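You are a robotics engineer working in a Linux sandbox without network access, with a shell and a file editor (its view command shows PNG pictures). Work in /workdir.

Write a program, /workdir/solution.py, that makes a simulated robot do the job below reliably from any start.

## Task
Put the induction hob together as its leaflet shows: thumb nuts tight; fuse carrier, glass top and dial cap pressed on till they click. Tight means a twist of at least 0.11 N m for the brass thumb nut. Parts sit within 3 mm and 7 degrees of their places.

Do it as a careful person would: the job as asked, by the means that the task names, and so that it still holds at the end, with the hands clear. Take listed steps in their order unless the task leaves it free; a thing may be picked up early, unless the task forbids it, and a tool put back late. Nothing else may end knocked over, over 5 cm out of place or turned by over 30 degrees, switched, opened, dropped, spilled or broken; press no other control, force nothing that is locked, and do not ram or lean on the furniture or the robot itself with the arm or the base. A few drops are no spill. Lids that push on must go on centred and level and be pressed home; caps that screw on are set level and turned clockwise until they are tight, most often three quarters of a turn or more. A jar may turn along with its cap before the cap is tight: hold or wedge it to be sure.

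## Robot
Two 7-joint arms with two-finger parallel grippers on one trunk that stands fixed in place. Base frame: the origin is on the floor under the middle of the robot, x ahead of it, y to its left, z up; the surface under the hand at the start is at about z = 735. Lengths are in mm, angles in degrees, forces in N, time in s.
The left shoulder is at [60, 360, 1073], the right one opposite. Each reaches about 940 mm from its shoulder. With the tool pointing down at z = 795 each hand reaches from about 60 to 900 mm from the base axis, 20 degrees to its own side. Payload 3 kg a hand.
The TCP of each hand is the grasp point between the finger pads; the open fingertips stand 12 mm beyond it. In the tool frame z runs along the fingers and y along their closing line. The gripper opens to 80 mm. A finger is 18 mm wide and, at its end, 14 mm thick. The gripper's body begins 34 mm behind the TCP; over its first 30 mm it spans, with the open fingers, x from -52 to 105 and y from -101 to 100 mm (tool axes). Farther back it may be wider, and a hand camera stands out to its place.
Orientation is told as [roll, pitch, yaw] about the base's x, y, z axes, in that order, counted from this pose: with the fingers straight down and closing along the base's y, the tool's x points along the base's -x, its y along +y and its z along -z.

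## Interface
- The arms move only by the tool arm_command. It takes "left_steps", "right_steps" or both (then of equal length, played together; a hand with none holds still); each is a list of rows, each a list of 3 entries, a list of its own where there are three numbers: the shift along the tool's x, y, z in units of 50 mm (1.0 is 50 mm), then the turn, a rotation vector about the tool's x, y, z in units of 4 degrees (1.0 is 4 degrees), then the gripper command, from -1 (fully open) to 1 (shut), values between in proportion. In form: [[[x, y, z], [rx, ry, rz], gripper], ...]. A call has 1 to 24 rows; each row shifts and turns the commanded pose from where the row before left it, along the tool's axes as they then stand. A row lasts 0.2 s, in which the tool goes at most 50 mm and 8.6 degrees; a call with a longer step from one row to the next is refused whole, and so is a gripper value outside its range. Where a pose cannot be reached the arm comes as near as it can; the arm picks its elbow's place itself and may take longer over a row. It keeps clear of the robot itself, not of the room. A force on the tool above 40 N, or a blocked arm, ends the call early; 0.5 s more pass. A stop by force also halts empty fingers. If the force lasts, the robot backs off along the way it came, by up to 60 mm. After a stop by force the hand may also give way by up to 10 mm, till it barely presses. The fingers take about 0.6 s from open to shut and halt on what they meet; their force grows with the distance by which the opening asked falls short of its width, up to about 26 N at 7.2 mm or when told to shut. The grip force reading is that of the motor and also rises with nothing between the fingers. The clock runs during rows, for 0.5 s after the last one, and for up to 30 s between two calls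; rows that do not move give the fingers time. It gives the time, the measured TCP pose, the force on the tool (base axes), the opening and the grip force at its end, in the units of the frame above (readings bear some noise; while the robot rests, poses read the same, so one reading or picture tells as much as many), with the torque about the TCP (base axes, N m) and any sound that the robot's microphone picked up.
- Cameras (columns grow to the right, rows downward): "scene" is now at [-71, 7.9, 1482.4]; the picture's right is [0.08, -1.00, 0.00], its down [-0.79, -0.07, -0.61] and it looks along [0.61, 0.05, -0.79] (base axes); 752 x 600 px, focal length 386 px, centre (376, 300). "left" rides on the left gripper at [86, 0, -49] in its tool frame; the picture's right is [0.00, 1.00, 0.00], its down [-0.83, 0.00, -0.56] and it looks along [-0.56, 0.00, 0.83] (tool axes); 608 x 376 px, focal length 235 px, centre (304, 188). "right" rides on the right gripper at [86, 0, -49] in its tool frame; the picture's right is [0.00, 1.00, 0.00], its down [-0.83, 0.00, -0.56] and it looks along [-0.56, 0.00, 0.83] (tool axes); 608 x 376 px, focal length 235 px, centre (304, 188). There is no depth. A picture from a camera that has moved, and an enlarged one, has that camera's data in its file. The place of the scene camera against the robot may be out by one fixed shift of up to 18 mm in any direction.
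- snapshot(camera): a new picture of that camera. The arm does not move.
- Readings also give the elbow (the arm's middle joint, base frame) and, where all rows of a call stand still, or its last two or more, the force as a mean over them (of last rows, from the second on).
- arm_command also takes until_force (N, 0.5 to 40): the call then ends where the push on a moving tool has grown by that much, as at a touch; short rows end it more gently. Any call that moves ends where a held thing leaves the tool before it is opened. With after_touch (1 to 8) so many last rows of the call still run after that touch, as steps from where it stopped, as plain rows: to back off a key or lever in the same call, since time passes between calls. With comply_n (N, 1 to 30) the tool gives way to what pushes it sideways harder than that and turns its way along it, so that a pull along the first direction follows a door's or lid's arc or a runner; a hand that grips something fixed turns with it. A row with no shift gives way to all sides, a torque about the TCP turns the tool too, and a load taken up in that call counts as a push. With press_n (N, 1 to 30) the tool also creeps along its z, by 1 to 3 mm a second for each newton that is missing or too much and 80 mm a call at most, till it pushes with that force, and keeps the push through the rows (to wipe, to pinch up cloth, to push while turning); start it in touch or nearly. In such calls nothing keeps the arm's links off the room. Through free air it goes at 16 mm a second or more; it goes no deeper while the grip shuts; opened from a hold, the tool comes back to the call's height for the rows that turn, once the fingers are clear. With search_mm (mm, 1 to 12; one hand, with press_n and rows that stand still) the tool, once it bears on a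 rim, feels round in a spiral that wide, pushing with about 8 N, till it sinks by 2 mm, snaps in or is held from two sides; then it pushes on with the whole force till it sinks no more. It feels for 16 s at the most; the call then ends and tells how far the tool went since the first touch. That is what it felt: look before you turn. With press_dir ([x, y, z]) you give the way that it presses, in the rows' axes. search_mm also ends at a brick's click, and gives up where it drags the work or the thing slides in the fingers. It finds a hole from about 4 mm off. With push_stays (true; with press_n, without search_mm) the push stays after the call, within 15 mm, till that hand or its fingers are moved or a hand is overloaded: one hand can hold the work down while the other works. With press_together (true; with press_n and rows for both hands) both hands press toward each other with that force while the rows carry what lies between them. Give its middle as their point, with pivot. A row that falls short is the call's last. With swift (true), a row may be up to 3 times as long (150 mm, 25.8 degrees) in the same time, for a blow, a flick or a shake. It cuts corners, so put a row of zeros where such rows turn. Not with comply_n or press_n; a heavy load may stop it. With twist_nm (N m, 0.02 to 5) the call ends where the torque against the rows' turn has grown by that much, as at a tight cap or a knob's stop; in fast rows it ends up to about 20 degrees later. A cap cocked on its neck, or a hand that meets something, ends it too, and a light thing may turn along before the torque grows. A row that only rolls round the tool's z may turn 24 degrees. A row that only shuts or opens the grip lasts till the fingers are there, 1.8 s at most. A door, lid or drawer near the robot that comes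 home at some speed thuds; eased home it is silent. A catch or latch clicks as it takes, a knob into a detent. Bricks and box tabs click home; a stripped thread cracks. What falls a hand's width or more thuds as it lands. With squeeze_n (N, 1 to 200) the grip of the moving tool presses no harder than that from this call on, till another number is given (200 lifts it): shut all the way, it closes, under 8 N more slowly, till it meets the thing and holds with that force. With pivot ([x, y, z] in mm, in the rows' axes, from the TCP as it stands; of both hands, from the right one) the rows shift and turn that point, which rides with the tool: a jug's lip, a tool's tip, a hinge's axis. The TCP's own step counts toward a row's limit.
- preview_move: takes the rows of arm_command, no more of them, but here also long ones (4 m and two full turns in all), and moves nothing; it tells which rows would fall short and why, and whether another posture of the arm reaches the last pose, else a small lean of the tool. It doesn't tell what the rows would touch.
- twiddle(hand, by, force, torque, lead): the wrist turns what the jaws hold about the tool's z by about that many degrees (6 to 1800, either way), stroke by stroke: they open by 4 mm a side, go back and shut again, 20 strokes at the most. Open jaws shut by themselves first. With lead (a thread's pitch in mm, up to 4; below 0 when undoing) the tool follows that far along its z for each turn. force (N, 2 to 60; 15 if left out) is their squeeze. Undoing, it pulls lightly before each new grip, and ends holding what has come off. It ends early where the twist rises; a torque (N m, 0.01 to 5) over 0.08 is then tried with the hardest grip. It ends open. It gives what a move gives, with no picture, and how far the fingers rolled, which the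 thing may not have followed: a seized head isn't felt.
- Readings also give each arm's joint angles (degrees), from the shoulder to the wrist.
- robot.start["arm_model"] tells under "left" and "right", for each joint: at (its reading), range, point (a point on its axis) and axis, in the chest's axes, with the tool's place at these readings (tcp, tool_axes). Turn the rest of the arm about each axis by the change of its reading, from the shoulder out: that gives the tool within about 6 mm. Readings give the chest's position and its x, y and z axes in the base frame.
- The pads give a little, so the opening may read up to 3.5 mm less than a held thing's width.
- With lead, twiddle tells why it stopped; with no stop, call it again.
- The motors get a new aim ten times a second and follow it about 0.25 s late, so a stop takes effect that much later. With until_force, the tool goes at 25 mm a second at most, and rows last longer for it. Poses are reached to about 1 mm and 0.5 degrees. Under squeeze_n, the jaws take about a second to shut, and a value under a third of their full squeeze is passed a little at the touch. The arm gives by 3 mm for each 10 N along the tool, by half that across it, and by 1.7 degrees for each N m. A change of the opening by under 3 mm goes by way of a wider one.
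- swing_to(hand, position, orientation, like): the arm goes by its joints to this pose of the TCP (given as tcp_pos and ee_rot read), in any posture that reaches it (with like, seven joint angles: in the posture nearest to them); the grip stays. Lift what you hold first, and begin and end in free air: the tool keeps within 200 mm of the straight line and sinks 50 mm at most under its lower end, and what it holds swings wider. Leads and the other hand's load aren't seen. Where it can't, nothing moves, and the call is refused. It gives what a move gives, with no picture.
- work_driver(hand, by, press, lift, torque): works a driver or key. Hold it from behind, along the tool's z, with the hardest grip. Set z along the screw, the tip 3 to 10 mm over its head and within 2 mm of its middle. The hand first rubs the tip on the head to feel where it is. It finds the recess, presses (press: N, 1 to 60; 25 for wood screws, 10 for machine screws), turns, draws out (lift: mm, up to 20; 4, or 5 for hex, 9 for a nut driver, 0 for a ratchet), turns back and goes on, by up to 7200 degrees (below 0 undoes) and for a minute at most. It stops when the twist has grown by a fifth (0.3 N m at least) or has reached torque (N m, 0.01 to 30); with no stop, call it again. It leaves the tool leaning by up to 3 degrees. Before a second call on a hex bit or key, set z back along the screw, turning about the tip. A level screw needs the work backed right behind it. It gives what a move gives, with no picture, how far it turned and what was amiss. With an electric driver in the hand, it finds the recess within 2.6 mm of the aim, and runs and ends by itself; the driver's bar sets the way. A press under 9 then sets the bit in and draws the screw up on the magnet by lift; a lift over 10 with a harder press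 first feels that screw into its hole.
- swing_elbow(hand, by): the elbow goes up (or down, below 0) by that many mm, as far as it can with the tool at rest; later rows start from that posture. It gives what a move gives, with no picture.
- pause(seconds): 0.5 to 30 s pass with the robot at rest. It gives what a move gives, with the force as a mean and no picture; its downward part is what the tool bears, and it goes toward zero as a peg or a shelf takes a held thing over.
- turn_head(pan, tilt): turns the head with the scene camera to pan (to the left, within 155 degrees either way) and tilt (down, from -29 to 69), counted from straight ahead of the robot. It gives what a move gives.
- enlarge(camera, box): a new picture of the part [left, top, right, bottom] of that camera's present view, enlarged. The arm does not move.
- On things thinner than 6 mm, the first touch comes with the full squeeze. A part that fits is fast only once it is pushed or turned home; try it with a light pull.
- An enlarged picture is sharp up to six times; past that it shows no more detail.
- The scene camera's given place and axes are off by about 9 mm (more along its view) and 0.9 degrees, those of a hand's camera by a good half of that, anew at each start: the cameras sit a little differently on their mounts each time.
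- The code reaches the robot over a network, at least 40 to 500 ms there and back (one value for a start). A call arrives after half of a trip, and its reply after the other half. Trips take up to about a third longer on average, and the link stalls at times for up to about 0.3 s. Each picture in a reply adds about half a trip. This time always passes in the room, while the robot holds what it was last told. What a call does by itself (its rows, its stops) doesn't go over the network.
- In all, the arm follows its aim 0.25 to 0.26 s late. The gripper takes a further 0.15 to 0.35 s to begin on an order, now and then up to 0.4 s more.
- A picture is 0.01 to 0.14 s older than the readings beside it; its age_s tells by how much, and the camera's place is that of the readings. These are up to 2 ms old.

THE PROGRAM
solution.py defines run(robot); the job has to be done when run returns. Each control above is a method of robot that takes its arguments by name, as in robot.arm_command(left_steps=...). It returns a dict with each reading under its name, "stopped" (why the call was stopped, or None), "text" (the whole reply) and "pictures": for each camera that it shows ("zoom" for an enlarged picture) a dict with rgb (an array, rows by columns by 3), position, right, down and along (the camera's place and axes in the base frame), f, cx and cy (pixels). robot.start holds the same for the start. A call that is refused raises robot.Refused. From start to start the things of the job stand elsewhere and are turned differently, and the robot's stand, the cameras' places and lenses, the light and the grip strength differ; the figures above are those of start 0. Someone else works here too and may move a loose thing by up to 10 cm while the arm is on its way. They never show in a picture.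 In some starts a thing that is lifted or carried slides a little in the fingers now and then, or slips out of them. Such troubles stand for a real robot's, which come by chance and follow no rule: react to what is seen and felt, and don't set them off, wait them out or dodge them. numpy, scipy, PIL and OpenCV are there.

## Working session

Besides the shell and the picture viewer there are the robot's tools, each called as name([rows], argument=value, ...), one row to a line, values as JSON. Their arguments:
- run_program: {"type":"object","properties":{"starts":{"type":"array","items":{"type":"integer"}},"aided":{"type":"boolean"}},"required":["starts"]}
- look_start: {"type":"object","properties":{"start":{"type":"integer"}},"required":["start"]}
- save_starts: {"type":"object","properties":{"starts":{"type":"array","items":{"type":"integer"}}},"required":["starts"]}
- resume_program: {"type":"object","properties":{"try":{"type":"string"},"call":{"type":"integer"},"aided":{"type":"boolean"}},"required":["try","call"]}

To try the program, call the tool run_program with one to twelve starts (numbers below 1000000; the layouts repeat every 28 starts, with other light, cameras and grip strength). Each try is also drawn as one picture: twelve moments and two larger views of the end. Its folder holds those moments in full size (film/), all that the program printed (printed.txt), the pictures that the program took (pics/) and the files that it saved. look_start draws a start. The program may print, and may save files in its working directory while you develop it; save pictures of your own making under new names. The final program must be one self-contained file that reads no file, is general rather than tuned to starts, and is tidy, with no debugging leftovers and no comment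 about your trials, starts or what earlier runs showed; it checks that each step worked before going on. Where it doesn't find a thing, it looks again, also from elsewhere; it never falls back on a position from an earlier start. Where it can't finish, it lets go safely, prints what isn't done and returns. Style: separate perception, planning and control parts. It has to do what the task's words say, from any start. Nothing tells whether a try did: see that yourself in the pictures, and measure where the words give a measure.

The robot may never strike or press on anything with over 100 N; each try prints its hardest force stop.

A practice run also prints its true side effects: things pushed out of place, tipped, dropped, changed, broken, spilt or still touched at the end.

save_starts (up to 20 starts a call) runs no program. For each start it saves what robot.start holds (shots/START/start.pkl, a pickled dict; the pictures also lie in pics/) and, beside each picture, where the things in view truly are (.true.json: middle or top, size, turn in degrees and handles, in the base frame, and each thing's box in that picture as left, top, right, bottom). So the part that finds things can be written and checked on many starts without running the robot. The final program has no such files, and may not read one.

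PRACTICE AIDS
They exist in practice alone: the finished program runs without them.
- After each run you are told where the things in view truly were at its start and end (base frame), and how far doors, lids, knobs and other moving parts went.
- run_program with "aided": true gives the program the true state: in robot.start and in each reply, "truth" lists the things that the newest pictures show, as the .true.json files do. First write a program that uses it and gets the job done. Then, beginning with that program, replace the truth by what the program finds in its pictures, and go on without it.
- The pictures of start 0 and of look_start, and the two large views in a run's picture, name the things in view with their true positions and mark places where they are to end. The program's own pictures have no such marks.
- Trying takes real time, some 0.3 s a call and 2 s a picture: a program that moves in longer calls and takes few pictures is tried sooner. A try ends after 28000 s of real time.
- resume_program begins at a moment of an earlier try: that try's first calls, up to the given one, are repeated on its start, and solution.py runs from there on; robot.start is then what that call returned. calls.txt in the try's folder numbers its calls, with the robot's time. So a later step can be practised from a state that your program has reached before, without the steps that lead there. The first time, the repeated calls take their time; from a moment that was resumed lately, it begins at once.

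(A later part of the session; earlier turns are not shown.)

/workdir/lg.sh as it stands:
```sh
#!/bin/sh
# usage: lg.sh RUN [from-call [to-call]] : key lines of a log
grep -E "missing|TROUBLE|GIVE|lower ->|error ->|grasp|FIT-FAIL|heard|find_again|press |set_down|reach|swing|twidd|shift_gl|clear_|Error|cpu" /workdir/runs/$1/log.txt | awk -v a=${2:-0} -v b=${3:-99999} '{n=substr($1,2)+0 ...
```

```bash
cd /workdir; cat src/k_hand.py src/m_handle.py
```

```text
# ======================================================================================
# Control: one hand's moves, grips and pictures
# ======================================================================================

class Trouble(Exception):
    """A step did not go as planned."""


class Lost(Trouble):
    """A thing is not where it was thought to be; it is to be looked for near a pose."""

    def __init__(self, body, near=None):
        super().__init__(f"the {body.kind} is not where it was")
        self.body, self.near = body, apply(body.pose if near is None else near, body.shape.centre)


class Link:
    """Passes calls to the robot, and keeps its newest readings and the sounds that it heard."""

    def __init__(self, robot):
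        self.robot, self.readings, self.sounds = robot, robot.start, []

    def call(self, name, **arguments):
        try:
            reply = getattr(self.robot, name)(**arguments)
        except self.robot.Refused as refusal:
            raise Trouble(f"{name} was refused: {refusal}") from refusal
        if "left_tcp_pos" in reply:
            self.readings = reply
        self.sounds += [line for line in reply["text"].splitlines() if line.startswith("heard")]
        return reply

    def clicked(self):
        return any("click" in sound or "snap" in sound for sound in self.sounds)


def fell_short(reply):
    return "out of reach" in reply["text"]


class Hand:
    def __init__(self, link, side):
        self.link, self.side = link, side
        start = link.robot.start
        self.reach = Reach(side, start["arm_model"][side], start["chest position"])
        self.mount, self.bias = Mount(), np.zeros(3)
        self.asked = 80.0
        self.load = self.grip = self.hold = None  # the body held, the grip on it, and its pose in the tool's frame

    def reading(self, name):
        return np.array(self.link.readings[f"{self.side}_{name}"], float)

    @property
    def tool(self):
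        """The tool's pose, in the same terms as the poses of this hand's camera."""
        rotation = Rotation.from_euler("xyz", self.reading("ee_rot"), degrees=True).as_matrix()
        return pose_of(self.reading("tcp_pos") - self.bias, rotation @ TOOL_DOWN)

    @property
    def opening(self):
        return float(self.reading("gripper_width"))

    def spans(self, width):
        """Whether the shut fingers have something of that width between them."""
        return max(0.6, width - 4.5) < self.opening < width + 3

    def row(self, shift=(0, 0, 0), rotvec=(0, 0, 0)):
        return [[float(v) / 50 for v in shift], [float(np.degrees(v)) / 4 for v in rotvec], 1 - self.asked / 40]

    def rows(self, path, step=48.0, count=1):
        """Rows that lead from the present pose through the path; count is the least number for each leg."""
        rows, last = [], self.tool
        for goal in path:
            pieces = max(distance(last, goal) / step, angle_between(last, goal) / min(8.4, step / 2))
            pieces, start = max(count, int(np.ceil(pieces))), last
            for share in np.arange(1, pieces + 1) / pieces:
                pose = blend(start, goal, share)
                change = inverse(last) @ pose
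                rows.append(self.row(change[:3, 3], to_rotvec(change[:3, :3])))
                last = pose
        return rows

    def play(self, rows, **options):
        """Plays the rows, up to the first call that ends early, and gives the last reply."""
        for first in range(0, len(rows), 24):
            reply = self.link.call("arm_command", **{f"{self.side}_steps": rows[first:first + 24]}, **options)
            self.check_load()
            if reply["stopped"] or fell_short(reply):
                break
        return reply

    def check_load(self):
        if self.load and self.opening < max(0.6, self.grip.handle.width / 4):
            body, self.load = self.load, None
            raise Lost(body, self.tool @ self.hold)

    def move(self, *path, step=48.0):
        """Moves through free air."""
        reply = self.play(self.rows(path, step))
        if reply["stopped"]:
            raise Trouble(f"the {self.side} hand was stopped on its way")
        if fell_short(reply) and distance(self.tool, path[-1]) > 2:
            self.reach.barred.append(path[-1])
            raise Trouble(f"the {self.side} arm does not reach its goal")

    def feel(self, goal, step, force):
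        """Moves till it meets that force; whether it did."""
        reply = self.play(self.rows([goal], step), until_force=force)
        if fell_short(reply) and distance(self.tool, goal) > 2:
            self.reach.barred.append(goal)
            raise Trouble(f"the {self.side} arm does not reach its goal")
        return bool(reply["stopped"])

    def jaws(self, opening, **options):
        self.asked = float(np.clip(opening, 0, 80))
        self.play([self.row()], **options)

    def descend(self, goal, fine=0.3):
        """Comes down on the goal in steps, each of which corrects the last, and ends in line with it."""
        for height in (9, 3, 1.2, 0.5, 0):
            aim = raised(goal, height)
            if self.tool[2, 3] > aim[2, 3] or height == 0:
                here = raised(self.tool, aim[2, 3] - self.tool[2, 3])
                self.move(blend(here, aim, 0.7 if distance(here, aim) < 1 else 1.0), step=20)
                if height < 2 and np.linalg.norm((self.tool - goal)[:2, 3]) < fine and angle_between(self.tool, goal) < fine:
                    return

    def rise(self, height, step=48.0):
        """Goes straight up, as far as the arm can."""
        self.play(self.rows([raised(self.tool, height)], step))

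    def travel(self, goal, relief, points=None, level=False):
        """Goes to the goal over everything in between; points are those of the load, in the tool's frame."""
        own = [hand_points(round(opening))[::2] for opening in (self.opening, self.asked)]
        points = np.vstack(own if points is None else [*own, points])
        route = plan_route(self.reach, self.tool, self.reading("joint angles"), goal, points, relief, level)
        if route is None or (level and not route[2]):
            self.reach.barred.append(goal)
            raise Trouble(f"the {self.side} hand finds no way to its goal")
        path, posture, smooth = route
        step, over = 25.0 if level else 48.0, path[max(0, len(path) - 2)]
        if self.play(self.rows(path[:-1] or path if smooth else path[:1], step))["stopped"]:
            raise Trouble(f"the {self.side} hand was stopped on its way")
        if distance(self.tool, over) > 12 or angle_between(self.tool, over) > 4:
            self.reach.barred.append(goal)
            if level:
                raise Trouble(f"the {self.side} arm can't keep its load level")
            self.swing(over, posture, relief)
            self.reach.barred.pop()
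        if distance(self.tool, goal) > 4 or angle_between(self.tool, goal) > 2:
            self.move(goal, step=step)

    def swing(self, goal, posture, relief):
        """Goes by the joints, high above the table, where rows can't follow."""
        high = relief.table.z + 370
        over = raised(goal, max(0.0, high - goal[2, 3]))
        self.rise(max(0.0, high - self.tool[2, 3]))
        angles = Rotation.from_matrix(over[:3, :3] @ TOOL_DOWN).as_euler("xyz", degrees=True)
        self.link.call("swing_to", hand=self.side, position=(over[:3, 3] + self.bias).tolist(), orientation=angles.tolist(),
                       like=(self.reach.solve(over) or posture).joints.tolist())
        self.check_load()

    def picture(self, data):
        picture = Picture(data, self.mount)
        picture.screens = [Body("hand", picture.stated @ inverse(CAMERA_IN_TOOL), hand_shape(round(self.opening)))]
        return picture

    def snapshot(self):
        picture = self.picture(self.link.call("snapshot", camera=self.side)["pictures"][self.side])
        self.bias = self.bias + 0.6 * (self.tool - picture.screens[0].pose)[:3, 3]
        return picture

    def enlarge(self, whole, points, most=5.0):
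        """An enlarged picture of the part of the whole view that holds the points."""
        size = np.array(whole.rgb.shape[1::-1])
        pixels = np.clip(whole.project(points), 0, size)
        extent = np.ceil(size * np.clip(((np.ptp(pixels, axis=0) + 4) / size).max(), 1 / most, 1))
        corner = np.clip(np.round((pixels.min(0) + pixels.max(0) - extent) / 2), 0, size - extent)
        box_ = [int(v) for v in (*corner, *(corner + extent))]
        return self.picture(self.link.call("enlarge", camera=self.side, box=box_)["pictures"]["zoom"])

    def pictures(self, points, margin=8.0):
        """The whole view and, if the points take up little of it, an enlarged picture of them."""
        whole = self.snapshot()
        points = np.vstack([points + margin * heading(angle) for angle in range(0, 360, 90)])
        extent = np.ptp(np.clip(whole.project(points), 0, whole.rgb.shape[1::-1]), axis=0)
        small = 0 < (extent / whole.rgb.shape[1::-1]).max() < 0.7
        return [whole, self.enlarge(whole, points)] if small else [whole]


# ======================================================================================
# Control: taking, carrying and seating a part
# ======================================================================================

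class Handler:
    """Moves things with one hand. Each method begins from whatever state an earlier try has left."""

    def __init__(self, crew, finder):
        self.crew, self.scene, self.finder = crew, crew.scene, finder

    def holder(self, body):
        return next((hand for hand in self.crew.hands if hand.load is body), None)

    def fetch(self, body, holds, goals):
        """Gets a thing into a hand that can set it down at one of the goals, if need be by way of a free place."""
        crew = self.crew
        for _ in range(5):
            hand, relief = self.holder(body), crew.relief(body)
            if hand:
                own = [hold for hold in holds if hold[0] is hand.reach and hold[1] is hand.grip]
                carry = plan_carry(own, None, goals, relief)
                if carry:
                    return hand, carry.goal
                self.put_aside(body, [(hand.reach, hand.grip)], onward(holds, goals, relief))
            elif plan_carry(holds, body.pose, goals, relief):
                self.take(body, lambda: plan_carry(holds, body.pose, goals, crew.relief(body)))
            else:
                self.put_aside(body, holds_of(crew.reaches, body.kind), onward(holds, goals, relief))
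        raise Trouble(f"no grip on the {body.kind} leads to its place")

    def put_aside(self, body, holds, later_holds, later=None):
        """Sets a thing down at a free place from where one of the later holds can take it."""
        def plan():
            relief = self.crew.relief(body)
            return plan_staging(body.kind, holds, None if self.holder(body) else body.pose, relief, later or relief, later_holds)

        carry = plan() if self.holder(body) else self.take(body, plan)
        if carry is None:
            raise Trouble(f"there is no free place for the {body.kind}")
        self.set_down(self.holder(body), carry.goal)

    def take(self, body, plan):
        """Looks at a thing from just above, grips it and lifts it a little; plan gives the carry for its pose."""
        crew, carry = self.crew, plan()
        for _ in range(3):
            if carry is None:
                break
            hand, planned = crew.use(carry.reach), body.pose
            hand.asked = taking(carry.reach, carry.grip, planned, crew.relief(body))[1]
            hand.travel(raised(planned @ carry.grip.entry, 70), crew.relief())
            self.finder.confirm(body, hand.pictures(body.cloud))
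            if SYMMETRY.get(body.kind) == 0:
                self.scene.move(body, pose_of(body.pose[:3, 3], planned[:3, :3]))
            taken = taking(carry.reach, carry.grip, body.pose, crew.relief(body))
            if taken and distance(planned, body.pose) < 15 and angle_between(planned, body.pose) < 12:
                self.grasp(hand, body, carry.grip, taken[1])
                return carry
            carry = plan()
        raise Trouble(f"the {body.kind} can't be gripped")

    def grasp(self, hand, body, grip, opening):
        goal = body.pose @ grip.entry
        clear = max(8.0, body.cloud[:, 2].max() - apply(goal, (0, 0, 12))[2] + 3)
        hand.asked = opening
        hand.move(raised(goal, clear + 6))
        hand.move(raised(goal, clear))
        if hand.feel(goal, 3, 6) and distance(hand.tool, goal) > 2.5:
            hand.reach.barred.append(goal)
            raise Trouble(f"the fingers met something beside the {body.kind}")
        hand.jaws(0)
        if not hand.spans(grip.handle.width):
            hand.jaws(opening)
            raise Lost(body)
        hand.load, hand.grip, hand.hold = body, grip, inverse(grip.tool)
        self.scene.parents.pop(body, None)
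        hand.move(raised(hand.tool, 14), step=4)
        self.see_load(hand)

    def see_load(self, hand, pictures=None):
        """Finds how the load sits in the fingers, where it may have slid."""
        body, scene = hand.load, self.scene
        pictures = pictures or hand.pictures(apply(hand.tool @ hand.hold, body.shape.hull), 3)
        tool = pictures[0].screens[0].pose
        scene.move(body, tool @ hand.hold)
        firm, slid = (Belief(spread, tool[:3, :3]) for spread in ((0.6, 0.5, 0.6, 0.4, 1.0, 1.0), (3, 0.5, 3, 2, 6, 2)))
        best = scene.trial(body, body.pose, pictures, firm, (2, 1, 0.5, 0.3))
        for count, slide in enumerate(slides()):
            if best[0] > (0.68 if count else 0.88):
                break
            other = scene.trial(body, tool @ slide @ hand.hold, pictures, slid, (4, 2, 1, 0.5, 0.3))
            best = other if other[0] > best[0] + 0.04 else best
        if best[0] < 0.42:
            raise Trouble(f"the {body.kind} sits wrongly in the fingers")
        scene.move(body, best[1])
        hand.hold = inverse(tool) @ body.pose

    def bring(self, hand, pose):
        body = hand.load
        hand.travel(pose @ inverse(hand.hold), self.crew.relief(), apply(hand.hold, body.shape.cloud[::5]), body.kind == "base")

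    def let_go(self, hand, height=60):
        body, grip = hand.load, hand.grip
        self.scene.move(body, hand.tool @ hand.hold)
        hand.load = None
        hand.jaws(grip.opening(2.5, False))
        hand.rise(22, 6)
        hand.rise(height - 22)

    def set_down(self, hand, goal):
        """Carries the load to a flat place."""
        body, scene = hand.load, self.scene
        self.bring(hand, raised(goal, 20))
        self.see_load(hand)
        tool = goal @ inverse(hand.hold)
        hand.descend(raised(tool, 4), 1.0)
        hand.feel(raised(tool, -6), 1, 5 if body.kind == "base" else 3)
        self.let_go(hand)
        scene.move(body, resting(body.kind, np.eye(3), np.array([*body.centre[:2], goal[2, 3]]), yaw_of(body.pose)))
        self.finder.confirm(body, hand.pictures(body.cloud))

    def seat(self, body, seat):
        """Carries a part over its seat, lines it up by sight and lowers it; gives the hand, which still holds it."""
        scene, parent = self.scene, self.scene.first(seat.parent)
        hand, goal = self.fetch(body, holds_of(self.crew.reaches, body.kind, seat.lean), seat.poses(parent.pose))
        self.bring(hand, raised(goal, seat.entry + 22))
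        for height in (22, 7):
            hand.descend(raised(goal, seat.entry + height) @ inverse(hand.hold), 2.0)
            goal = self.line_up(hand, seat, goal)
        for miss in misses():
            tool = shifted(goal, miss) @ inverse(hand.hold)
            hand.descend(raised(tool, seat.entry + 1.5))
            if self.lower(hand, seat, tool) < seat.entry - 2:
                scene.parents[body] = parent
                return hand
            hand.move(raised(hand.tool, 8), step=4)
            goal = self.line_up(hand, seat, goal)
        raise Trouble(f"the {body.kind} does not go into its seat")

    def line_up(self, hand, seat, goal):
        """Sees the load and its seat in the same pictures, and gives the pose that it is to have."""
        body = hand.load
        pictures = hand.pictures(np.vstack([apply(pose, body.shape.hull) for pose in (hand.tool @ hand.hold, goal)]), 12)
        self.see_load(hand, pictures)
        self.see_parent(seat, pictures)
        return seat.nearest(self.scene.first(seat.parent).pose, body.pose)

    def see_parent(self, seat, pictures):
        scene = self.scene
        base, parent = scene.first("base"), scene.first(seat.parent)
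        if not scene.refit(base, pictures, Belief((5, 5, 1.5, 0.2, 0.2, 3))):
            raise Lost(base)
        if parent is not base and scene.first("glass") not in scene.parents:
            if not scene.refit(parent, pictures, Belief((1, 1, 0.5, 0.3, 0.3, 0.7)), (1.5, 0.7, 0.4)):
                raise Lost(parent)

    @staticmethod
    def lower(hand, seat, tool):
        """Lowers the load till it meets something: how high above its seat that is."""
        short = hand.grip.handle.short
        stages = ((max(short, seat.entry - 3.5), 0.8, 4), (short + 2.5, 2, 6), (short or -3, 1, 5))
        if seat.fastening == "click":
            stages = ((-8, 0.8, 16),)
        for height, step, force in stages:
            if hand.tool[2, 3] > tool[2, 3] + height and hand.feel(raised(tool, height), step, force):
                break
        return hand.tool[2, 3] - tool[2, 3]

    def error(self, body, seat, hand):
        """How far a part is from its seat, in mm and degrees, as that hand sees it."""
        scene, parent = self.scene, self.scene.first(seat.parent)
        released = inverse(parent.pose) @ body.pose
        scene.move(body, seat.nearest(parent.pose, body.pose))
        pictures = hand.pictures(body.cloud, 12)
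        self.see_parent(seat, pictures)
        starts = [parent.pose @ released, raised(body.pose, seat.entry)]
        if not scene.refit(body, pictures, Belief((0.7, 0.7, 4, 3, 3, 3)), least=0.5, starts=starts):
            raise Lost(body)
        right = seat.nearest(parent.pose, body.pose)
        return distance(right, body.pose), angle_between(right, body.pose)

    def press(self, body, force, hand=None):
        """Presses on the middle of a thing's handle with shut fingers."""
        crew = self.crew
        found = plan_press(crew.reaches, body, crew.relief(), hand and hand.tool)
        if found is None:
            raise Trouble(f"the {body.kind} can't be pressed")
        hand, tool = crew.use(found[0]), found[1]
        hand.asked = 0.0
        hand.travel(raised(tool, 30), crew.relief())
        hand.move(raised(tool, 4))
        hand.feel(raised(tool, -14 - force / 3), 1, force)
        hand.rise(45)
        hand.jaws(60)
        return hand
```

```bash
cd /workdir; cat src/z_job.py src/e_scene.py dev/harness.py dev/t6.py
```

```text
# ======================================================================================
# The job, in the leaflet's order
# ======================================================================================

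class Job:
    """The base is filled while it stands on the glass, where both hands reach it; then it goes back on the table."""
    SHIFT = 62.0  # how far the glass can be moved along its rest
    TRIES = 6

    def __init__(self, crew):
        self.crew, self.scene = crew, crew.scene
        self.finder = Finder(crew)
        self.handler, self.pair = Handler(crew, self.finder), Pair(crew, self.finder)
        self.base, self.glass, self.rest = map(self.scene.first, ("base", "glass", "rest"))
        self.parts, self.checked = {}, set()  # the part of each seat that has been begun; the seats found right
        self.shifts, self.cleared = [0.0, self.SHIFT, -self.SHIFT], False

    def undone(self):
        return [seat for seat in LEAFLET if seat not in self.checked or self.parts[seat] not in self.scene.parents]

    def next_step(self):
        """The step that is due, with its arguments; None when all is done."""
        seat = next(iter(self.undone()), None)
        on_table = self.base.pose[2, 3] < self.scene.table.z + 10 and not self.handler.holder(self.base)
        on_glass = not on_table and not self.handler.holder(self.base)
        if seat is None:
            return None
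        if not self.cleared:
            return self.clear_round_glass,
        if seat is LEAFLET[0] and not on_glass:
            return self.raise_base,
        if seat.kind == "glass":
            return (self.close, seat) if on_table else (self.lower_base,)
        return self.mount, seat

    def run(self):
        """Does step after step; after trouble it sets things right and does the step that is then due."""
        troubles, lost = collections.Counter(), []
        while step := self.next_step():
            try:
                if lost:
                    self.empty_hands()
                    self.finder.find_again(lost[-1].body, lost[-1].near)
                    lost.pop()
                else:
                    step[0](*step[1:])
            except Trouble as trouble:
                troubles[step] += 1
                if troubles[step] == self.TRIES:
                    raise
                lost += [trouble] * isinstance(trouble, Lost)
                self.back_off()

    def back_off(self):
        if self.pair.grips:
            self.pair.release()
        for hand in self.crew.hands:
            if hand.tool[2, 3] < self.scene.table.z + 180:
                hand.rise(50, 10)

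    def empty_hands(self):
        for hand in self.crew.hands:
            if hand.load:
                self.handler.put_aside(hand.load, [(hand.reach, hand.grip)], self.holds(hand.load))

    def holds(self, body):
        return holds_of(self.crew.reaches, body.kind, 19)[:40]

    def working_relief(self, body, *others):
        """The relief as it will be with the base on the glass, without that body."""
        home = raised(self.rest.pose, SHAPES["rest"].high[2])
        stack = [Body("glass", home), Body("base", raised(home, SHAPES["glass"].high[2]))]
        return Relief(self.scene.table, [*self.scene.without(body, self.glass, self.base), *stack, *others])

    def crowded(self):
        """The parts that the hands could not take once the base is on the glass."""
        near = [body for body in self.scene.loose() if distance(body.pose, self.rest.pose) < 330]
        return [body for body in near if not can_take(holds_of(self.crew.reaches, body.kind, 28), body.pose, self.working_relief(body))]

    def clear_away(self, body):
        """Moves a part to a place where the glass and the base will not be in the way."""
        swept = [Body("glass", self.rest.pose @ pose_of((shift, 0, 28))) for shift in (self.SHIFT, -self.SHIFT)]
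        later = self.working_relief(body, Body("base", self.base.pose), *swept)
        self.handler.put_aside(body, holds_of(self.crew.reaches, body.kind), self.holds(body), later)

    def shift_glass(self, shift):
        crew, scene = self.crew, self.scene
        if abs(apply(inverse(self.rest.pose), self.glass.pose[:3, 3])[0] - shift) < 12:
            return
        goal = glass_on_rest(self.rest.pose, shift, Relief(scene.table, [self.base]))
        for body in scene.loose():
            if overlap(body, Body("glass", raised(goal, -1))) > 0:
                self.clear_away(body)
        self.pair.lay(goal)

    def clear_round_glass(self):
        """Gets the parts out from under the glass and from close beside it; the glass is shifted to uncover them."""
        crew, scene = self.crew, self.scene
        self.empty_hands()
        while self.shifts and (scene.missing() or self.crowded()):
            shift = self.shifts[0]
            self.shift_glass(shift)
            for across in (-80, 0, 80) if shift else ():
                if scene.missing():
                    spot = apply(self.rest.pose, (-np.sign(shift) * 135, across, 8))
                    scene.bodies += self.finder.inspect(spot, scene.missing(), scene.bodies, 210, 65)
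            for body in self.crowded():
                if can_take(holds_of(crew.reaches, body.kind), body.pose, crew.relief(body)):
                    self.clear_away(body)
            self.shifts.pop(0)
        self.shift_glass(0.0)
        self.cleared = True

    def raise_base(self):
        goals = [self.glass.pose @ flat_pose(0, 0, SHAPES["glass"].high[2])]
        self.handler.set_down(*self.handler.fetch(self.base, holds_of(self.crew.reaches, "base"), goals))

    def part_for(self, seat):
        if seat not in self.parts:
            free = [body for body in self.scene.loose(seat.kind) if body not in self.parts.values()]
            if not free:
                self.finder.search(self.finder.overview())
                raise Trouble(f"the {seat.kind} has not been found")
            self.parts[seat] = free[0]
        return self.parts[seat]

    def mount(self, seat):
        """Puts one part on, fastens it and checks it."""
        handler, link, body = self.handler, self.crew.link, self.part_for(seat)
        if not handler.holder(body):
            self.empty_hands()
        self.checked.discard(seat)
        link.sounds.clear()
        hand = handler.seat(body, seat)
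        if seat.fastening == "thread":
            self.tighten(hand)
        handler.let_go(hand, 45)
        off, turned = handler.error(body, seat, hand)
        if (seat.fastening == "click" and not link.clicked()) or off > 1.6 or turned > 3.5:
            hand = handler.press(body, 25 if seat.fastening == "click" else 6, hand)
            off, turned = handler.error(body, seat, hand)
        if off > 2.2 or turned > 5:
            raise Trouble(f"the {seat.kind} does not sit right")
        self.checked.add(seat)

    def tighten(self, hand):
        for _ in range(3):
            reply = self.crew.link.call("twiddle", hand=hand.side, by=1080, force=15, torque=0.15, lead=1.5)
            if reply["stopped"]:
                break

    def lower_base(self):
        crew, base, handler = self.crew, self.base, self.handler
        hand = handler.holder(base)

        def plan():
            holds = [(hand.reach, hand.grip)] if hand else hub_holds(crew.reaches)
            return plan_stand(crew.reaches, holds, None if hand else base.pose, self.glass.pose, crew.relief(base))

        carry = plan() if hand else handler.take(base, plan)
        if carry is None:
            raise Trouble("there is no place on the table for the base")
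        handler.set_down(handler.holder(base), carry.goal)

    def close(self, seat):
        self.pair.put_on(seat)
        self.parts[seat], self.scene.parents[self.glass] = self.glass, self.base
        self.checked.add(seat)


class Scene:
    """What is known of the table and the things on it."""

    def __init__(self, table):
        self.table, self.bodies = table, []
        self.parents = {}  # for each part that has been put on: the thing that it rides on

    def first(self, kind):
        return next((body for body in self.bodies if body.kind == kind), None)

    def loose(self, *kinds):
        """The parts that have not been put on yet; of all kinds if none is given."""
        kinds = kinds or [seat.kind for seat in LEAFLET if seat.kind != "glass"]
        return [body for body in self.bodies if body.kind in kinds and body not in self.parents]

    def missing(self):
        """The kinds of the parts that have not been found."""
        kinds = ["base"] + [seat.kind for seat in LEAFLET]
        for body in self.bodies:
            if body.kind in kinds:
                kinds.remove(body.kind)
        return kinds

    def family(self, body):
        """A body and all that rides on it."""
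        children = [child for child, parent in self.parents.items() if parent is body]
        return [body] + [member for child in children for member in self.family(child)]

    def without(self, *bodies):
        gone = [member for body in bodies for member in self.family(body)]
        return [body for body in self.bodies if body not in gone]

    def move(self, body, pose):
        change = pose @ inverse(body.pose)
        for member in self.family(body):
            member.pose = squared(change @ member.pose)

    def floor(self, point):
        """The height at which a thing would stand at this point; pegs sink into the rack."""
        heights = [self.table.z]
        for kind, height in (("rack", 3), ("glass", 30.5), ("base", 7)) if point is not None else ():
            body = self.first(kind)
            if body and np.all(np.abs(apply(inverse(body.pose), point)[:2]) < body.shape.high[:2]):
                heights.append(body.pose[2, 3] + height)
        return max(heights)

    def explains(self, point):
        """Whether a known thing is at this point; things may stand in the rack, though."""
        return any(body.shape.gap(apply(inverse(body.pose), point)) < 5 for body in self.bodies if body.kind != "rack")

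    def belief(self, body, shift=20.0, turned=20.0):
        """How far a thing at rest may be from where it is thought to be."""
        tippy = len(attitudes(body.kind)) > 1 or tilt_of(body.pose) > 1
        height = 3.0 if tippy or body.pose[2, 3] > self.table.z + 1 else 0.3
        return Belief((shift, shift, height, *[4.0 if tippy else 0.1] * 2, turned))

    def trial(self, body, pose, pictures, belief, reaches=(3, 1.5, 0.7, 0.4)):
        """Fits a body, starting from a pose: the share of its edges that are borne out, and the pose found."""
        trial = Body(body.kind, pose)
        result = fit({trial: belief}, pictures, [other for other in self.bodies if other is not body], reaches)[trial]
        return result.borne if result.seen > 0.04 else 0.0, trial.pose

    def refit(self, body, pictures, belief, reaches=(3, 1.5, 0.7, 0.4), least=0.42, starts=()):
        """Fits a body anew, also from other starts; it and its riders take the best pose if that is borne out."""
        borne, pose = self.trial(body, body.pose, pictures, belief, reaches)
        for start in starts:
            other = self.trial(body, start, pictures, belief, reaches)
            borne, pose = other if other[0] > borne + 0.02 else (borne, pose)
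        if borne > least:
            self.move(body, pose)
        return borne > least

import json, time, traceback
NAMES={'hob base':'base','hob fan rotor':'rotor','hob fan bracket':'bracket','air guide':'guide','hob main board':'main board','hob heat sink':'sink','mains inlet':'inlet','vent grille':'grille','hob coil':'coil','green key board':'key board','display module':'display','red fuse carrier':'fuse','brass thumb nut':'nut','hob glass top':'glass','hob dial cap':'cap','heat sensor':'sensor','hob parts rack':'rack','glass rest':'rest'}
def lines(o): return [l[:230] for l in o['text'].split('\n') if not l.startswith(('left_','right_','clock','chest','head','left joints','right joints','stopped','picture')) and l.strip()]
def show(pose): return ' '.join(f'{v:.1f}' for v in np.r_[pose[:3,3],Rotation.from_matrix(pose[:3,:3]).as_euler('xyz',degrees=True)])
class DEV: seen={}; rec=None; n=0; truth=[]; clock=0; log=None; t0=time.process_time(); trials=[]; crew=None; job=None
def log(*a):
    DEV.log=DEV.log or open('log.txt','w'); print(f'[{DEV.n} {DEV.clock:.0f}s]',*a,file=DEV.log,flush=True)
def record(name,k,o):
    DEV.rec=DEV.rec or open('replies.jsonl','w')
    r={a:b for a,b in o.items() if a not in('pictures','truth')}; r['pictures']={c:{a:b for a,b in p.items() if a!='rgb'} for c,p in o.get('pictures',{}).items()}; r['n']=DEV.n
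    print(json.dumps([name,k,r],default=lambda v:np.asarray(v).tolist()),file=DEV.rec,flush=True)
_recognise=recognise
def recognise(wanted,*a,**k):
    r=_recognise(wanted,*a,**k); log('  recognise',wanted[0] if len(wanted)==1 else '',len(a[0]),'views:',', '.join(f'{b.kind} {m:.2f} @{b.centre[0]:.0f},{b.centre[1]:.0f}' for b,m in r.items())); return r
_call=Link.call
def _logged(self,name,**k):
    DEV.n+=1
    try: o=_call(self,name,**k)
    except Trouble as t: log('  refused',t); raise
    DEV.clock=o.get('clock',DEV.clock)
    if o.get('truth'):
        DEV.truth=o['truth']
        for t in o['truth']: DEV.seen[(t['name'],tuple(t['centre']))]=t
    record(name,k,o)
    if name not in('snapshot','enlarge'):
        opts={a:b for a,b in k.items() if 'steps' not in a and a not in('like','orientation','position','hand')}; L=[l for l in lines(o) if 'ran' not in l[:5]]
        sides=[s for s in('left','right') if s+'_steps' in k or k.get('hand')==s]; st=o['stopped'] or ''
        if 'changed by as much' in st: st='TOUCH'
        if opts or L or st or name!='arm_command' or len(sides)>1: log('  .',name[:5],*opts.items(),*[f"{s[0]} z {o[s+'_tcp_pos'][2]} F {o[s+'_force']} w {o[s+'_gripper_width']}" for s in sides],st[:230],*L)
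    return o
Link.call=_logged
def overlay(pic,body,others):
    im=((pic.rgb[...,::-1]/255.)**.7*255).astype('uint8'); m=EdgeMatch(body,pic,others,1.0)
    if len(m.pixels):
        for q,o in zip(m.pixels,m.misses(.7)[1]>.14): cv2.circle(im,(int(q[0]*16),int(q[1]*16)),10,(255,255,0) if o else (255,0,255),-1,cv2.LINE_AA,4)
    return im
_trial=Scene.trial
def _logtrial(self,body,pose,pictures,*a,**k):
    r=_trial(self,body,pose,pictures,*a,**k); DEV.trials.append((r,pictures)); return r
Scene.trial=_logtrial
def _fitlog(tag,scene,body,pose,extra):
    if not DEV.trials: return
    pictures=DEV.trials[0][1]; ims=[overlay(p,Body(body.kind,pose),[b for b in scene.bodies if b is not body]) for p in pictures[-2:]]
    cv2.imwrite(f'f{DEV.n:04d}_{body.kind[:5].replace(" ","")}.jpg',np.hstack([cv2.resize(i,(608,376)) for i in ims]),[1,80])
    log('  '+tag,body.kind,'/'.join(f'{r[0]:.2f}' for r,_ in DEV.trials),extra); DEV.trials=[]
_refit=Scene.refit
def _logrefit(self,body,pictures,*a,**k):
    before=body.pose; DEV.trials=[]; ok=_refit(self,body,pictures,*a,**k); pose=body.pose if ok else max(DEV.trials,key=lambda t:t[0][0])[0][1]
    _fitlog('fit' if ok else 'FIT-FAIL',self,body,pose,'d '+show(inverse(before)@pose)); return ok
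Scene.refit=_logrefit
_see=Handler.see_load
def _logsee(self,hand,*a):
    before=hand.hold; DEV.trials=[]; body=hand.load
    try: _see(self,hand,*a)
    finally: _fitlog('held',self.scene,body,body.pose,'d '+show(inverse(before)@hand.hold)+f' w {hand.opening}')
Handler.see_load=_logsee
def traced(cls,name,before=None,after=None):
    f=getattr(cls,name); static=isinstance(cls.__dict__[name],staticmethod)
    def g(*a,**k):
        if before: log(name,before(*a))
        r=f(*a,**k)
        if after: log(name,'->',after(r,*a))
        return r
    setattr(cls,name,staticmethod(g) if static else g)
traced(Handler,'grasp',lambda s,h,b,g,o:f'{b.kind} {h.side} lean {g.lean} skew {g.skew} handle {g.handle.width} open {o:.0f} {truth_vs(b)}')
traced(Handler,'set_down',lambda s,h,g:f'{h.load.kind} {show(g)}')
traced(Handler,'lower',None,lambda r,*a:f'{r:.1f} of {a[1].entry}')
traced(Handler,'error',None,lambda r,s,b,seat,h:f'{b.kind} {r[0]:.1f} mm {r[1]:.1f} deg {truth_vs(b)}')
traced(Handler,'press',lambda s,b,f,*a:f'{b.kind} {f}')
traced(Finder,'find_again',lambda s,b,n:f'{b.kind} {n.round()}',lambda r,s,b,n:f'{show(b.pose)} {truth_vs(b)}')
_init=Trouble.__init__
def _loginit(self,*a):
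    _init(self,*a); log('TROUBLE',*a,'@',' '.join(f'{f.name}:{f.lineno}' for f in traceback.extract_stack()[-7:-1] if f.name not in('g','__init__')))
Trouble.__init__=_loginit
def truth_vs(body):
    T=[t for t in DEV.truth if NAMES.get(t['name'])==body.kind]
    if not T: return ''
    t=min(T,key=lambda t:np.linalg.norm(np.subtract(t['centre'],body.centre))); return f"vs truth {np.round(body.centre-t['centre'],1)} yaw {wrap(yaw_of(body.pose)-t['yaw'],SYMMETRY.get(body.kind,360) or 1):.1f} tilt {t['tilt']}"
def save_state(crew,name,job=None):
    sc=crew.scene; json.dump(dict(n=DEV.n,table=[sc.table.pose.tolist(),sc.table.half.tolist()],bodies=[(b.kind,b.pose.tolist(),sc.bodies.index(sc.parents[b]) if b in sc.parents else None) for b in sc.bodies],truth=list(DEV.seen.values()),
      parts=[(LEAFLET.index(s),sc.bodies.index(b)) for s,b in job.parts.items()] if job else [],start={k:crew.link.robot.start[k] for k in('arm_model','chest position')},
      hands=[(h.mount.offset.tolist(),h.bias.tolist(),h.asked,h.mount.table) for h in crew.hands]),open(f's_{name}.json','w'),default=lambda v:np.asarray(v).tolist()); log('STATE',name)
def load_state(robot,path):
    d=json.load(open(path)); crew=Crew.__new__(Crew); robot.start.update(d['start']) if 'arm_model' not in robot.start else None
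    crew.link=Link(robot); crew.hands=[Hand(crew.link,s) for s in('left','right')]; crew.reaches=[h.reach for h in crew.hands]; crew._relief=None,None
    crew.scene=sc=Scene(Table(*map(np.array,d['table']))); sc.bodies=[Body(k,np.array(p)) for k,p,_ in d['bodies']]
    sc.parents={b:sc.bodies[r[2]] for b,r in zip(sc.bodies,d['bodies']) if r[2] is not None}; crew.surveyed=True; DEV.n=d['n']
    for h,(m,b,a,t) in zip(crew.hands,d['hands']): h.mount.offset,h.bias,h.asked,h.mount.table=np.array(m),np.array(b),a,None if t is None else np.array(t,np.float32)
    job=Job(crew); job.parts={LEAFLET[s]:sc.bodies[b] for s,b in d['parts']}; return crew,job

traced(Job,'shift_glass',lambda s,x:f'{x}')
traced(Job,'clear_away',lambda s,b:f'{b.kind} {apply(inverse(s.rest.pose),b.centre).round()}')
traced(Job,'clear_round_glass',None,lambda r,s:(save_state(s.crew,'clear',s),s.scene.missing())[1])
traced(Job,'raise_base',None,lambda r,s:save_state(s.crew,'base',s))
traced(Job,'lower_base',None,lambda r,s:save_state(s.crew,'stand',s))
traced(Job,'close',None,lambda r,s,seat:save_state(s.crew,'glass',s))
traced(Job,'mount',None,lambda r,s,seat:save_state(s.crew,f'{LEAFLET.index(seat):02d}{seat.kind[:4]}',s))
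def run(robot):
    crew=Crew(robot); record('start',{},robot.start)
    try:
        Survey(crew).run(); sc=crew.scene; save_state(crew,'survey')
        log('missing',sc.missing(),'table',sc.table.z,sc.first('base').pose[2,3],[show(h.mount.offset) for h in crew.hands],'cpu',time.process_time()-DEV.t0)
        job=Job(crew); job.TRIES=2; skip=set(); und=job.undone; job.undone=lambda:[s for s in und() if s not in skip]
        while True:
            try: job.run(); break
            except Trouble:
                step=job.next_step(); log('GIVE UP',step[0].__name__,step[1:] and step[1].kind); job.back_off(); job.empty_hands()
                if step[0]==job.mount: skip.add(step[1])
                elif step[0]==job.clear_round_glass and job.shifts: job.shifts=[]
                else: break
    except Exception: log(traceback.format_exc()[-900:])
    log('cpu',time.process_time()-DEV.t0)
```

```bash
cd /workdir; W=170 ./lg.sh 022_start4 | cut -c1-150 | head -170
```

```text
[98 228s] missing ['nut'] table 735.0885111674046 731.034305585602 ['2.5 -4.4 -0.5 0.7 -0.4 -0.0', '2.8 3.6 7.7 -0.3 -0.3 0.3'] cpu 37.097991782
[98 228s] shift_glass 0.0
[98 228s] shift_glass 62.0
[135 283s] clear_away nut [-161.  -69.    6.]
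[139 296s] grasp nut right lean 0 handle 18 open 30 T[ 1.2 -0.2 -0.2] yaw -0.0
[146 304s] set_down nut 753.9 -365.7 735.1 0.0 0.0 90.0
[159 318s] shift_glass -62.0
[189 360s] clear_away nut [126.  51.   6.]
[194 373s] grasp nut left lean 28 handle 18 open 30 T[ 0.4 -1.4 -0.1] yaw 0.0
[201 380s] set_down nut 725.8 554.8 735.1 0.0 0.0 90.0
[214 395s] shift_glass 0.0
[237 426s] clear_round_glass -> []
[240 434s] grasp base left lean 0 handle 2.6 open 15 T[ 0.5 -1.2  0.9] yaw -0.1
[246 443s] set_down base 491.4 31.5 794.9 0.1 -0.1 -136.3
[262 472s] grasp guide right lean 28 skew -22 handle 4 open 22 T[-0.3  0.1  0.6] yaw -0.2
[284 494s] lower -> 0.3 of 9.5
[289 498s] error -> guide 0.8 mm 0.6 deg T[-1.1  0.6  0.1] yaw -0.0
[294 512s] grasp rotor left lean 0 handle 30 open 42 T[0.6 0.4 0. ] yaw 0.7
[317 539s] lower -> -0.4 of 13.5
[322 543s] error -> rotor 0.6 mm 1.2 deg T[-0.3 -3.4  0.1] yaw 0.1
[326 551s] grasp bracket left lean 0 handle 34 open 46 T[-0.3  0.  -0.4] yaw 0.3
[349 578s] lower -> -0.4 of 8
[354 581s] error -> bracket 0.6 mm 0.3 deg T[-0.  -1.5  0.4] yaw -0.2
[358 592s] grasp main board right lean 0 handle 17.5 open 30 T[ 1.1 -0.2  0.1] yaw -0.3
[379 614s] lower -> 0.1 of 7.3
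[383 618s] error -> main board 0.7 mm 0.7 deg T[ 0.2 -0.   1.1] yaw 0.0
[388 630s] grasp fuse left lean 0 handle 30 open 42 T[-0.5 -1.3  0.2] yaw 0.6
[410 654s]   . arm_c ('until_force', 16) l z 828.2 F [-0.2, -0.1, 0.0] w 29.2 TOUCH heard: snap
[410 654s] lower -> 0.9 of 7
[415 658s] error -> fuse 1.3 mm 1.6 deg T[ 0.2 -0.5  0.3] yaw 0.1 tilt 3
[415 658s] TROUBLE the sink can't be gripped @ mount:2532 seat:2201 fetch:2105 put_aside:2114 take:2136
[416 661s] TROUBLE the sink can't be gripped @ mount:2532 seat:2201 fetch:2105 put_aside:2114 take:2136
[416 661s] GIVE UP g sink
[421 673s] grasp grille right lean -28 skew -44 handle 3.8 open 44 T[1.  1.6 0.4] yaw 0.5
[443 698s] lower -> 33.8 of 32.5
[449 703s] lower -> 34.4 of 32.5
[457 709s] lower -> 34.3 of 32.5
[465 716s] lower -> 34.1 of 32.5
[473 723s] lower -> 32.6 of 32.5
[479 728s] lower -> 34.2 of 32.5
[487 735s] lower -> 33.9 of 32.5
[493 740s] lower -> 33.6 of 32.5
[500 746s] lower -> 33.7 of 32.5
[507 752s] lower -> 33.8 of 32.5
[510 753s] TROUBLE the grille does not go into its seat @ <module>:74 run:2672 run:2444 mount:2532 seat:2214
[523 765s] lower -> 33.4 of 32.5
[531 772s] lower -> 33.9 of 32.5
[537 777s] lower -> 33.5 of 32.5
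[545 784s] lower -> 33.5 of 32.5
[552 790s] lower -> 33.2 of 32.5
[560 796s] lower -> 33.1 of 32.5
[568 803s] lower -> 34.1 of 32.5
[577 814s] lower -> 2.4 of 32.5
[582 818s] error -> grille 0.8 mm 0.8 deg T[ 2.3 -3.  -0.1] yaw 0.3
[586 832s] grasp inlet left lean -10 handle 33.2 open 45 T[-0.3 -0.3  0.4] yaw -0.2
[593 840s] set_down inlet 677.1 349.8 735.1 0.0 0.0 -60.0
[610 858s] grasp inlet left lean 0 handle 23 open 35 T[ 0.5 -0.5  0.1] yaw -0.5
[632 884s] lower -> 0.2 of 28
[637 887s] error -> inlet 1.1 mm 2.8 deg T[-0.7 -1.8 -0.3] yaw 0.3 tilt 3
[641 894s] grasp coil left lean 28 handle 34 open 46 T[-0.2 -0.9 -0.6] yaw 0.0
[661 917s] lower -> -0.0 of 14
[665 921s] error -> coil 0.8 mm 0.2 deg T[-0.7 -1.7  0.3] yaw 0.0
[669 934s]   . swing l z 1333.5 F [0.7, 0.3, 0.0] w 80.4 
[672 938s] grasp sensor right lean -10 handle 22 open 34 T[-1.5  1.1  0.4] yaw -0.0
[695 964s] lower -> 0.4 of 9
[700 968s] error -> sensor 0.2 mm 0.2 deg T[1.1 0.2 0.7] yaw -0.2
[704 974s] grasp nut right lean 0 handle 18 open 30 T[-0.6  1.5 -0.1] yaw -0.0
[726 998s] lower -> 4.0 of 10
[727 1061s]   . twidd ('by', 1080) ('force', 15) ('torque', 0.15) ('lead', 1.5) r z 853.6 F [-0.6, -0.6, -0.8] w 28.2  fingers rolled: 1010.0 strokes:
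[728 1123s]   . twidd ('by', 1080) ('force', 15) ('torque', 0.15) ('lead', 1.5) r z 852.5 F [-0.4, -0.7, 0.1] w 28.3  fingers rolled: 900.0 strokes: 6
[729 1184s]   . twidd ('by', 1080) ('force', 15) ('torque', 0.15) ('lead', 1.5) r z 852.3 F [0.5, 0.3, 1.1] w 28.0 the twist at the wrist rose to the 
[734 1188s] error -> nut 0.1 mm 0.6 deg T[ 1.1  0.4 -0.2] yaw -0.2
[737 1192s] grasp nut right lean 0 handle 18 open 30 T[ 0.2  1.  -0.1] yaw 0.2
[759 1215s] lower -> 3.8 of 10
[760 1277s]   . twidd ('by', 1080) ('force', 15) ('torque', 0.15) ('lead', 1.5) r z 854.7 F [0.4, -0.1, 0.5] w 28.4  fingers rolled: 1020.0 strokes: 7
[761 1339s]   . twidd ('by', 1080) ('force', 15) ('torque', 0.15) ('lead', 1.5) r z 852.8 F [-0.2, 0.8, 0.8] w 28.4  fingers rolled: 900.0 strokes: 6
[762 1400s]   . twidd ('by', 1080) ('force', 15) ('torque', 0.15) ('lead', 1.5) r z 852.5 F [0.3, -0.5, 0.2] w 28.1 the twist at the wrist rose to the
[767 1404s] error -> nut 0.4 mm 0.8 deg T[ 1.4 -0.7 -0.2] yaw -0.0
[771 1415s] grasp nut left lean 0 handle 18 open 30 T[-0.3 -0.4 -0.2] yaw 0.3
[793 1438s] lower -> 4.3 of 10
[794 1501s]   . twidd ('by', 1080) ('force', 15) ('torque', 0.15) ('lead', 1.5) l z 854.1 F [-0.4, -0.2, -0.1] w 28.2  fingers rolled: 1080.0 strokes:
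[795 1565s]   . twidd ('by', 1080) ('force', 15) ('torque', 0.15) ('lead', 1.5) l z 854.0 F [0.6, -0.5, 0.2] w 28.2  fingers rolled: 1000.0 strokes: 7
[796 1591s]   . twidd ('by', 1080) ('force', 15) ('torque', 0.15) ('lead', 1.5) l z 854.4 F [0.8, 0.1, 0.5] w 28.8 the twist at the wrist rose to the 
[801 1594s] error -> nut 0.3 mm 0.3 deg T[-0.8 -1.6 -0.4] yaw -0.3
[806 1608s] grasp key board right lean 0 handle 16 open 28 T[ 1.3  0.8 -0.1] yaw 0.3
[824 1631s] lower -> 1.2 of 8
[828 1635s] error -> key board 0.9 mm 0.6 deg T[-0.3  2.1  0.7] yaw -0.5
[831 1640s] grasp display right lean -19 handle 19.6 open 32 T[ 2.2  0.9 -0.9] yaw 0.9
[854 1665s] lower -> 1.1 of 5.8
[859 1668s] error -> display 0.4 mm 1.5 deg T[-0.1  1.1  0.6] yaw -0.4
[863 1683s] grasp base left lean 0 handle 34 open 46 T[-0.  -1.1  1.7] yaw -0.1
[869 1690s] set_down base 669.3 290.0 735.1 0.0 0.0 -46.3
[924 1762s]   . arm_c l z 795.2 F [-2.8, 21.2, -0.4] w 51.4 r z 792.9 F [6.0, -24.4, 1.0] w 52.3  heard: snap
[930 1775s] grasp cap left lean 0 handle 32.4 open 44 T[-0.4 -0.4 -0.8] yaw 0.0
[941 1786s]   FIT-FAIL base 0.00 d 0.0 0.0 0.0 0.0 0.0 0.0
[941 1786s] TROUBLE the base is not where it was @ mount:2532 seat:2205 line_up:2221 see_parent:2228
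[942 1789s] set_down cap 734.6 529.3 735.1 0.0 0.0 -90.0
[955 1804s] find_again base [668. 292. 764.]
[994 1865s] TROUBLE the base is not to be found @ _run_code:88 <module>:74 run:2672 run:2441 find_again:2032
[994 1865s] GIVE UP g cap
[994 1865s] cpu 134.93839
```

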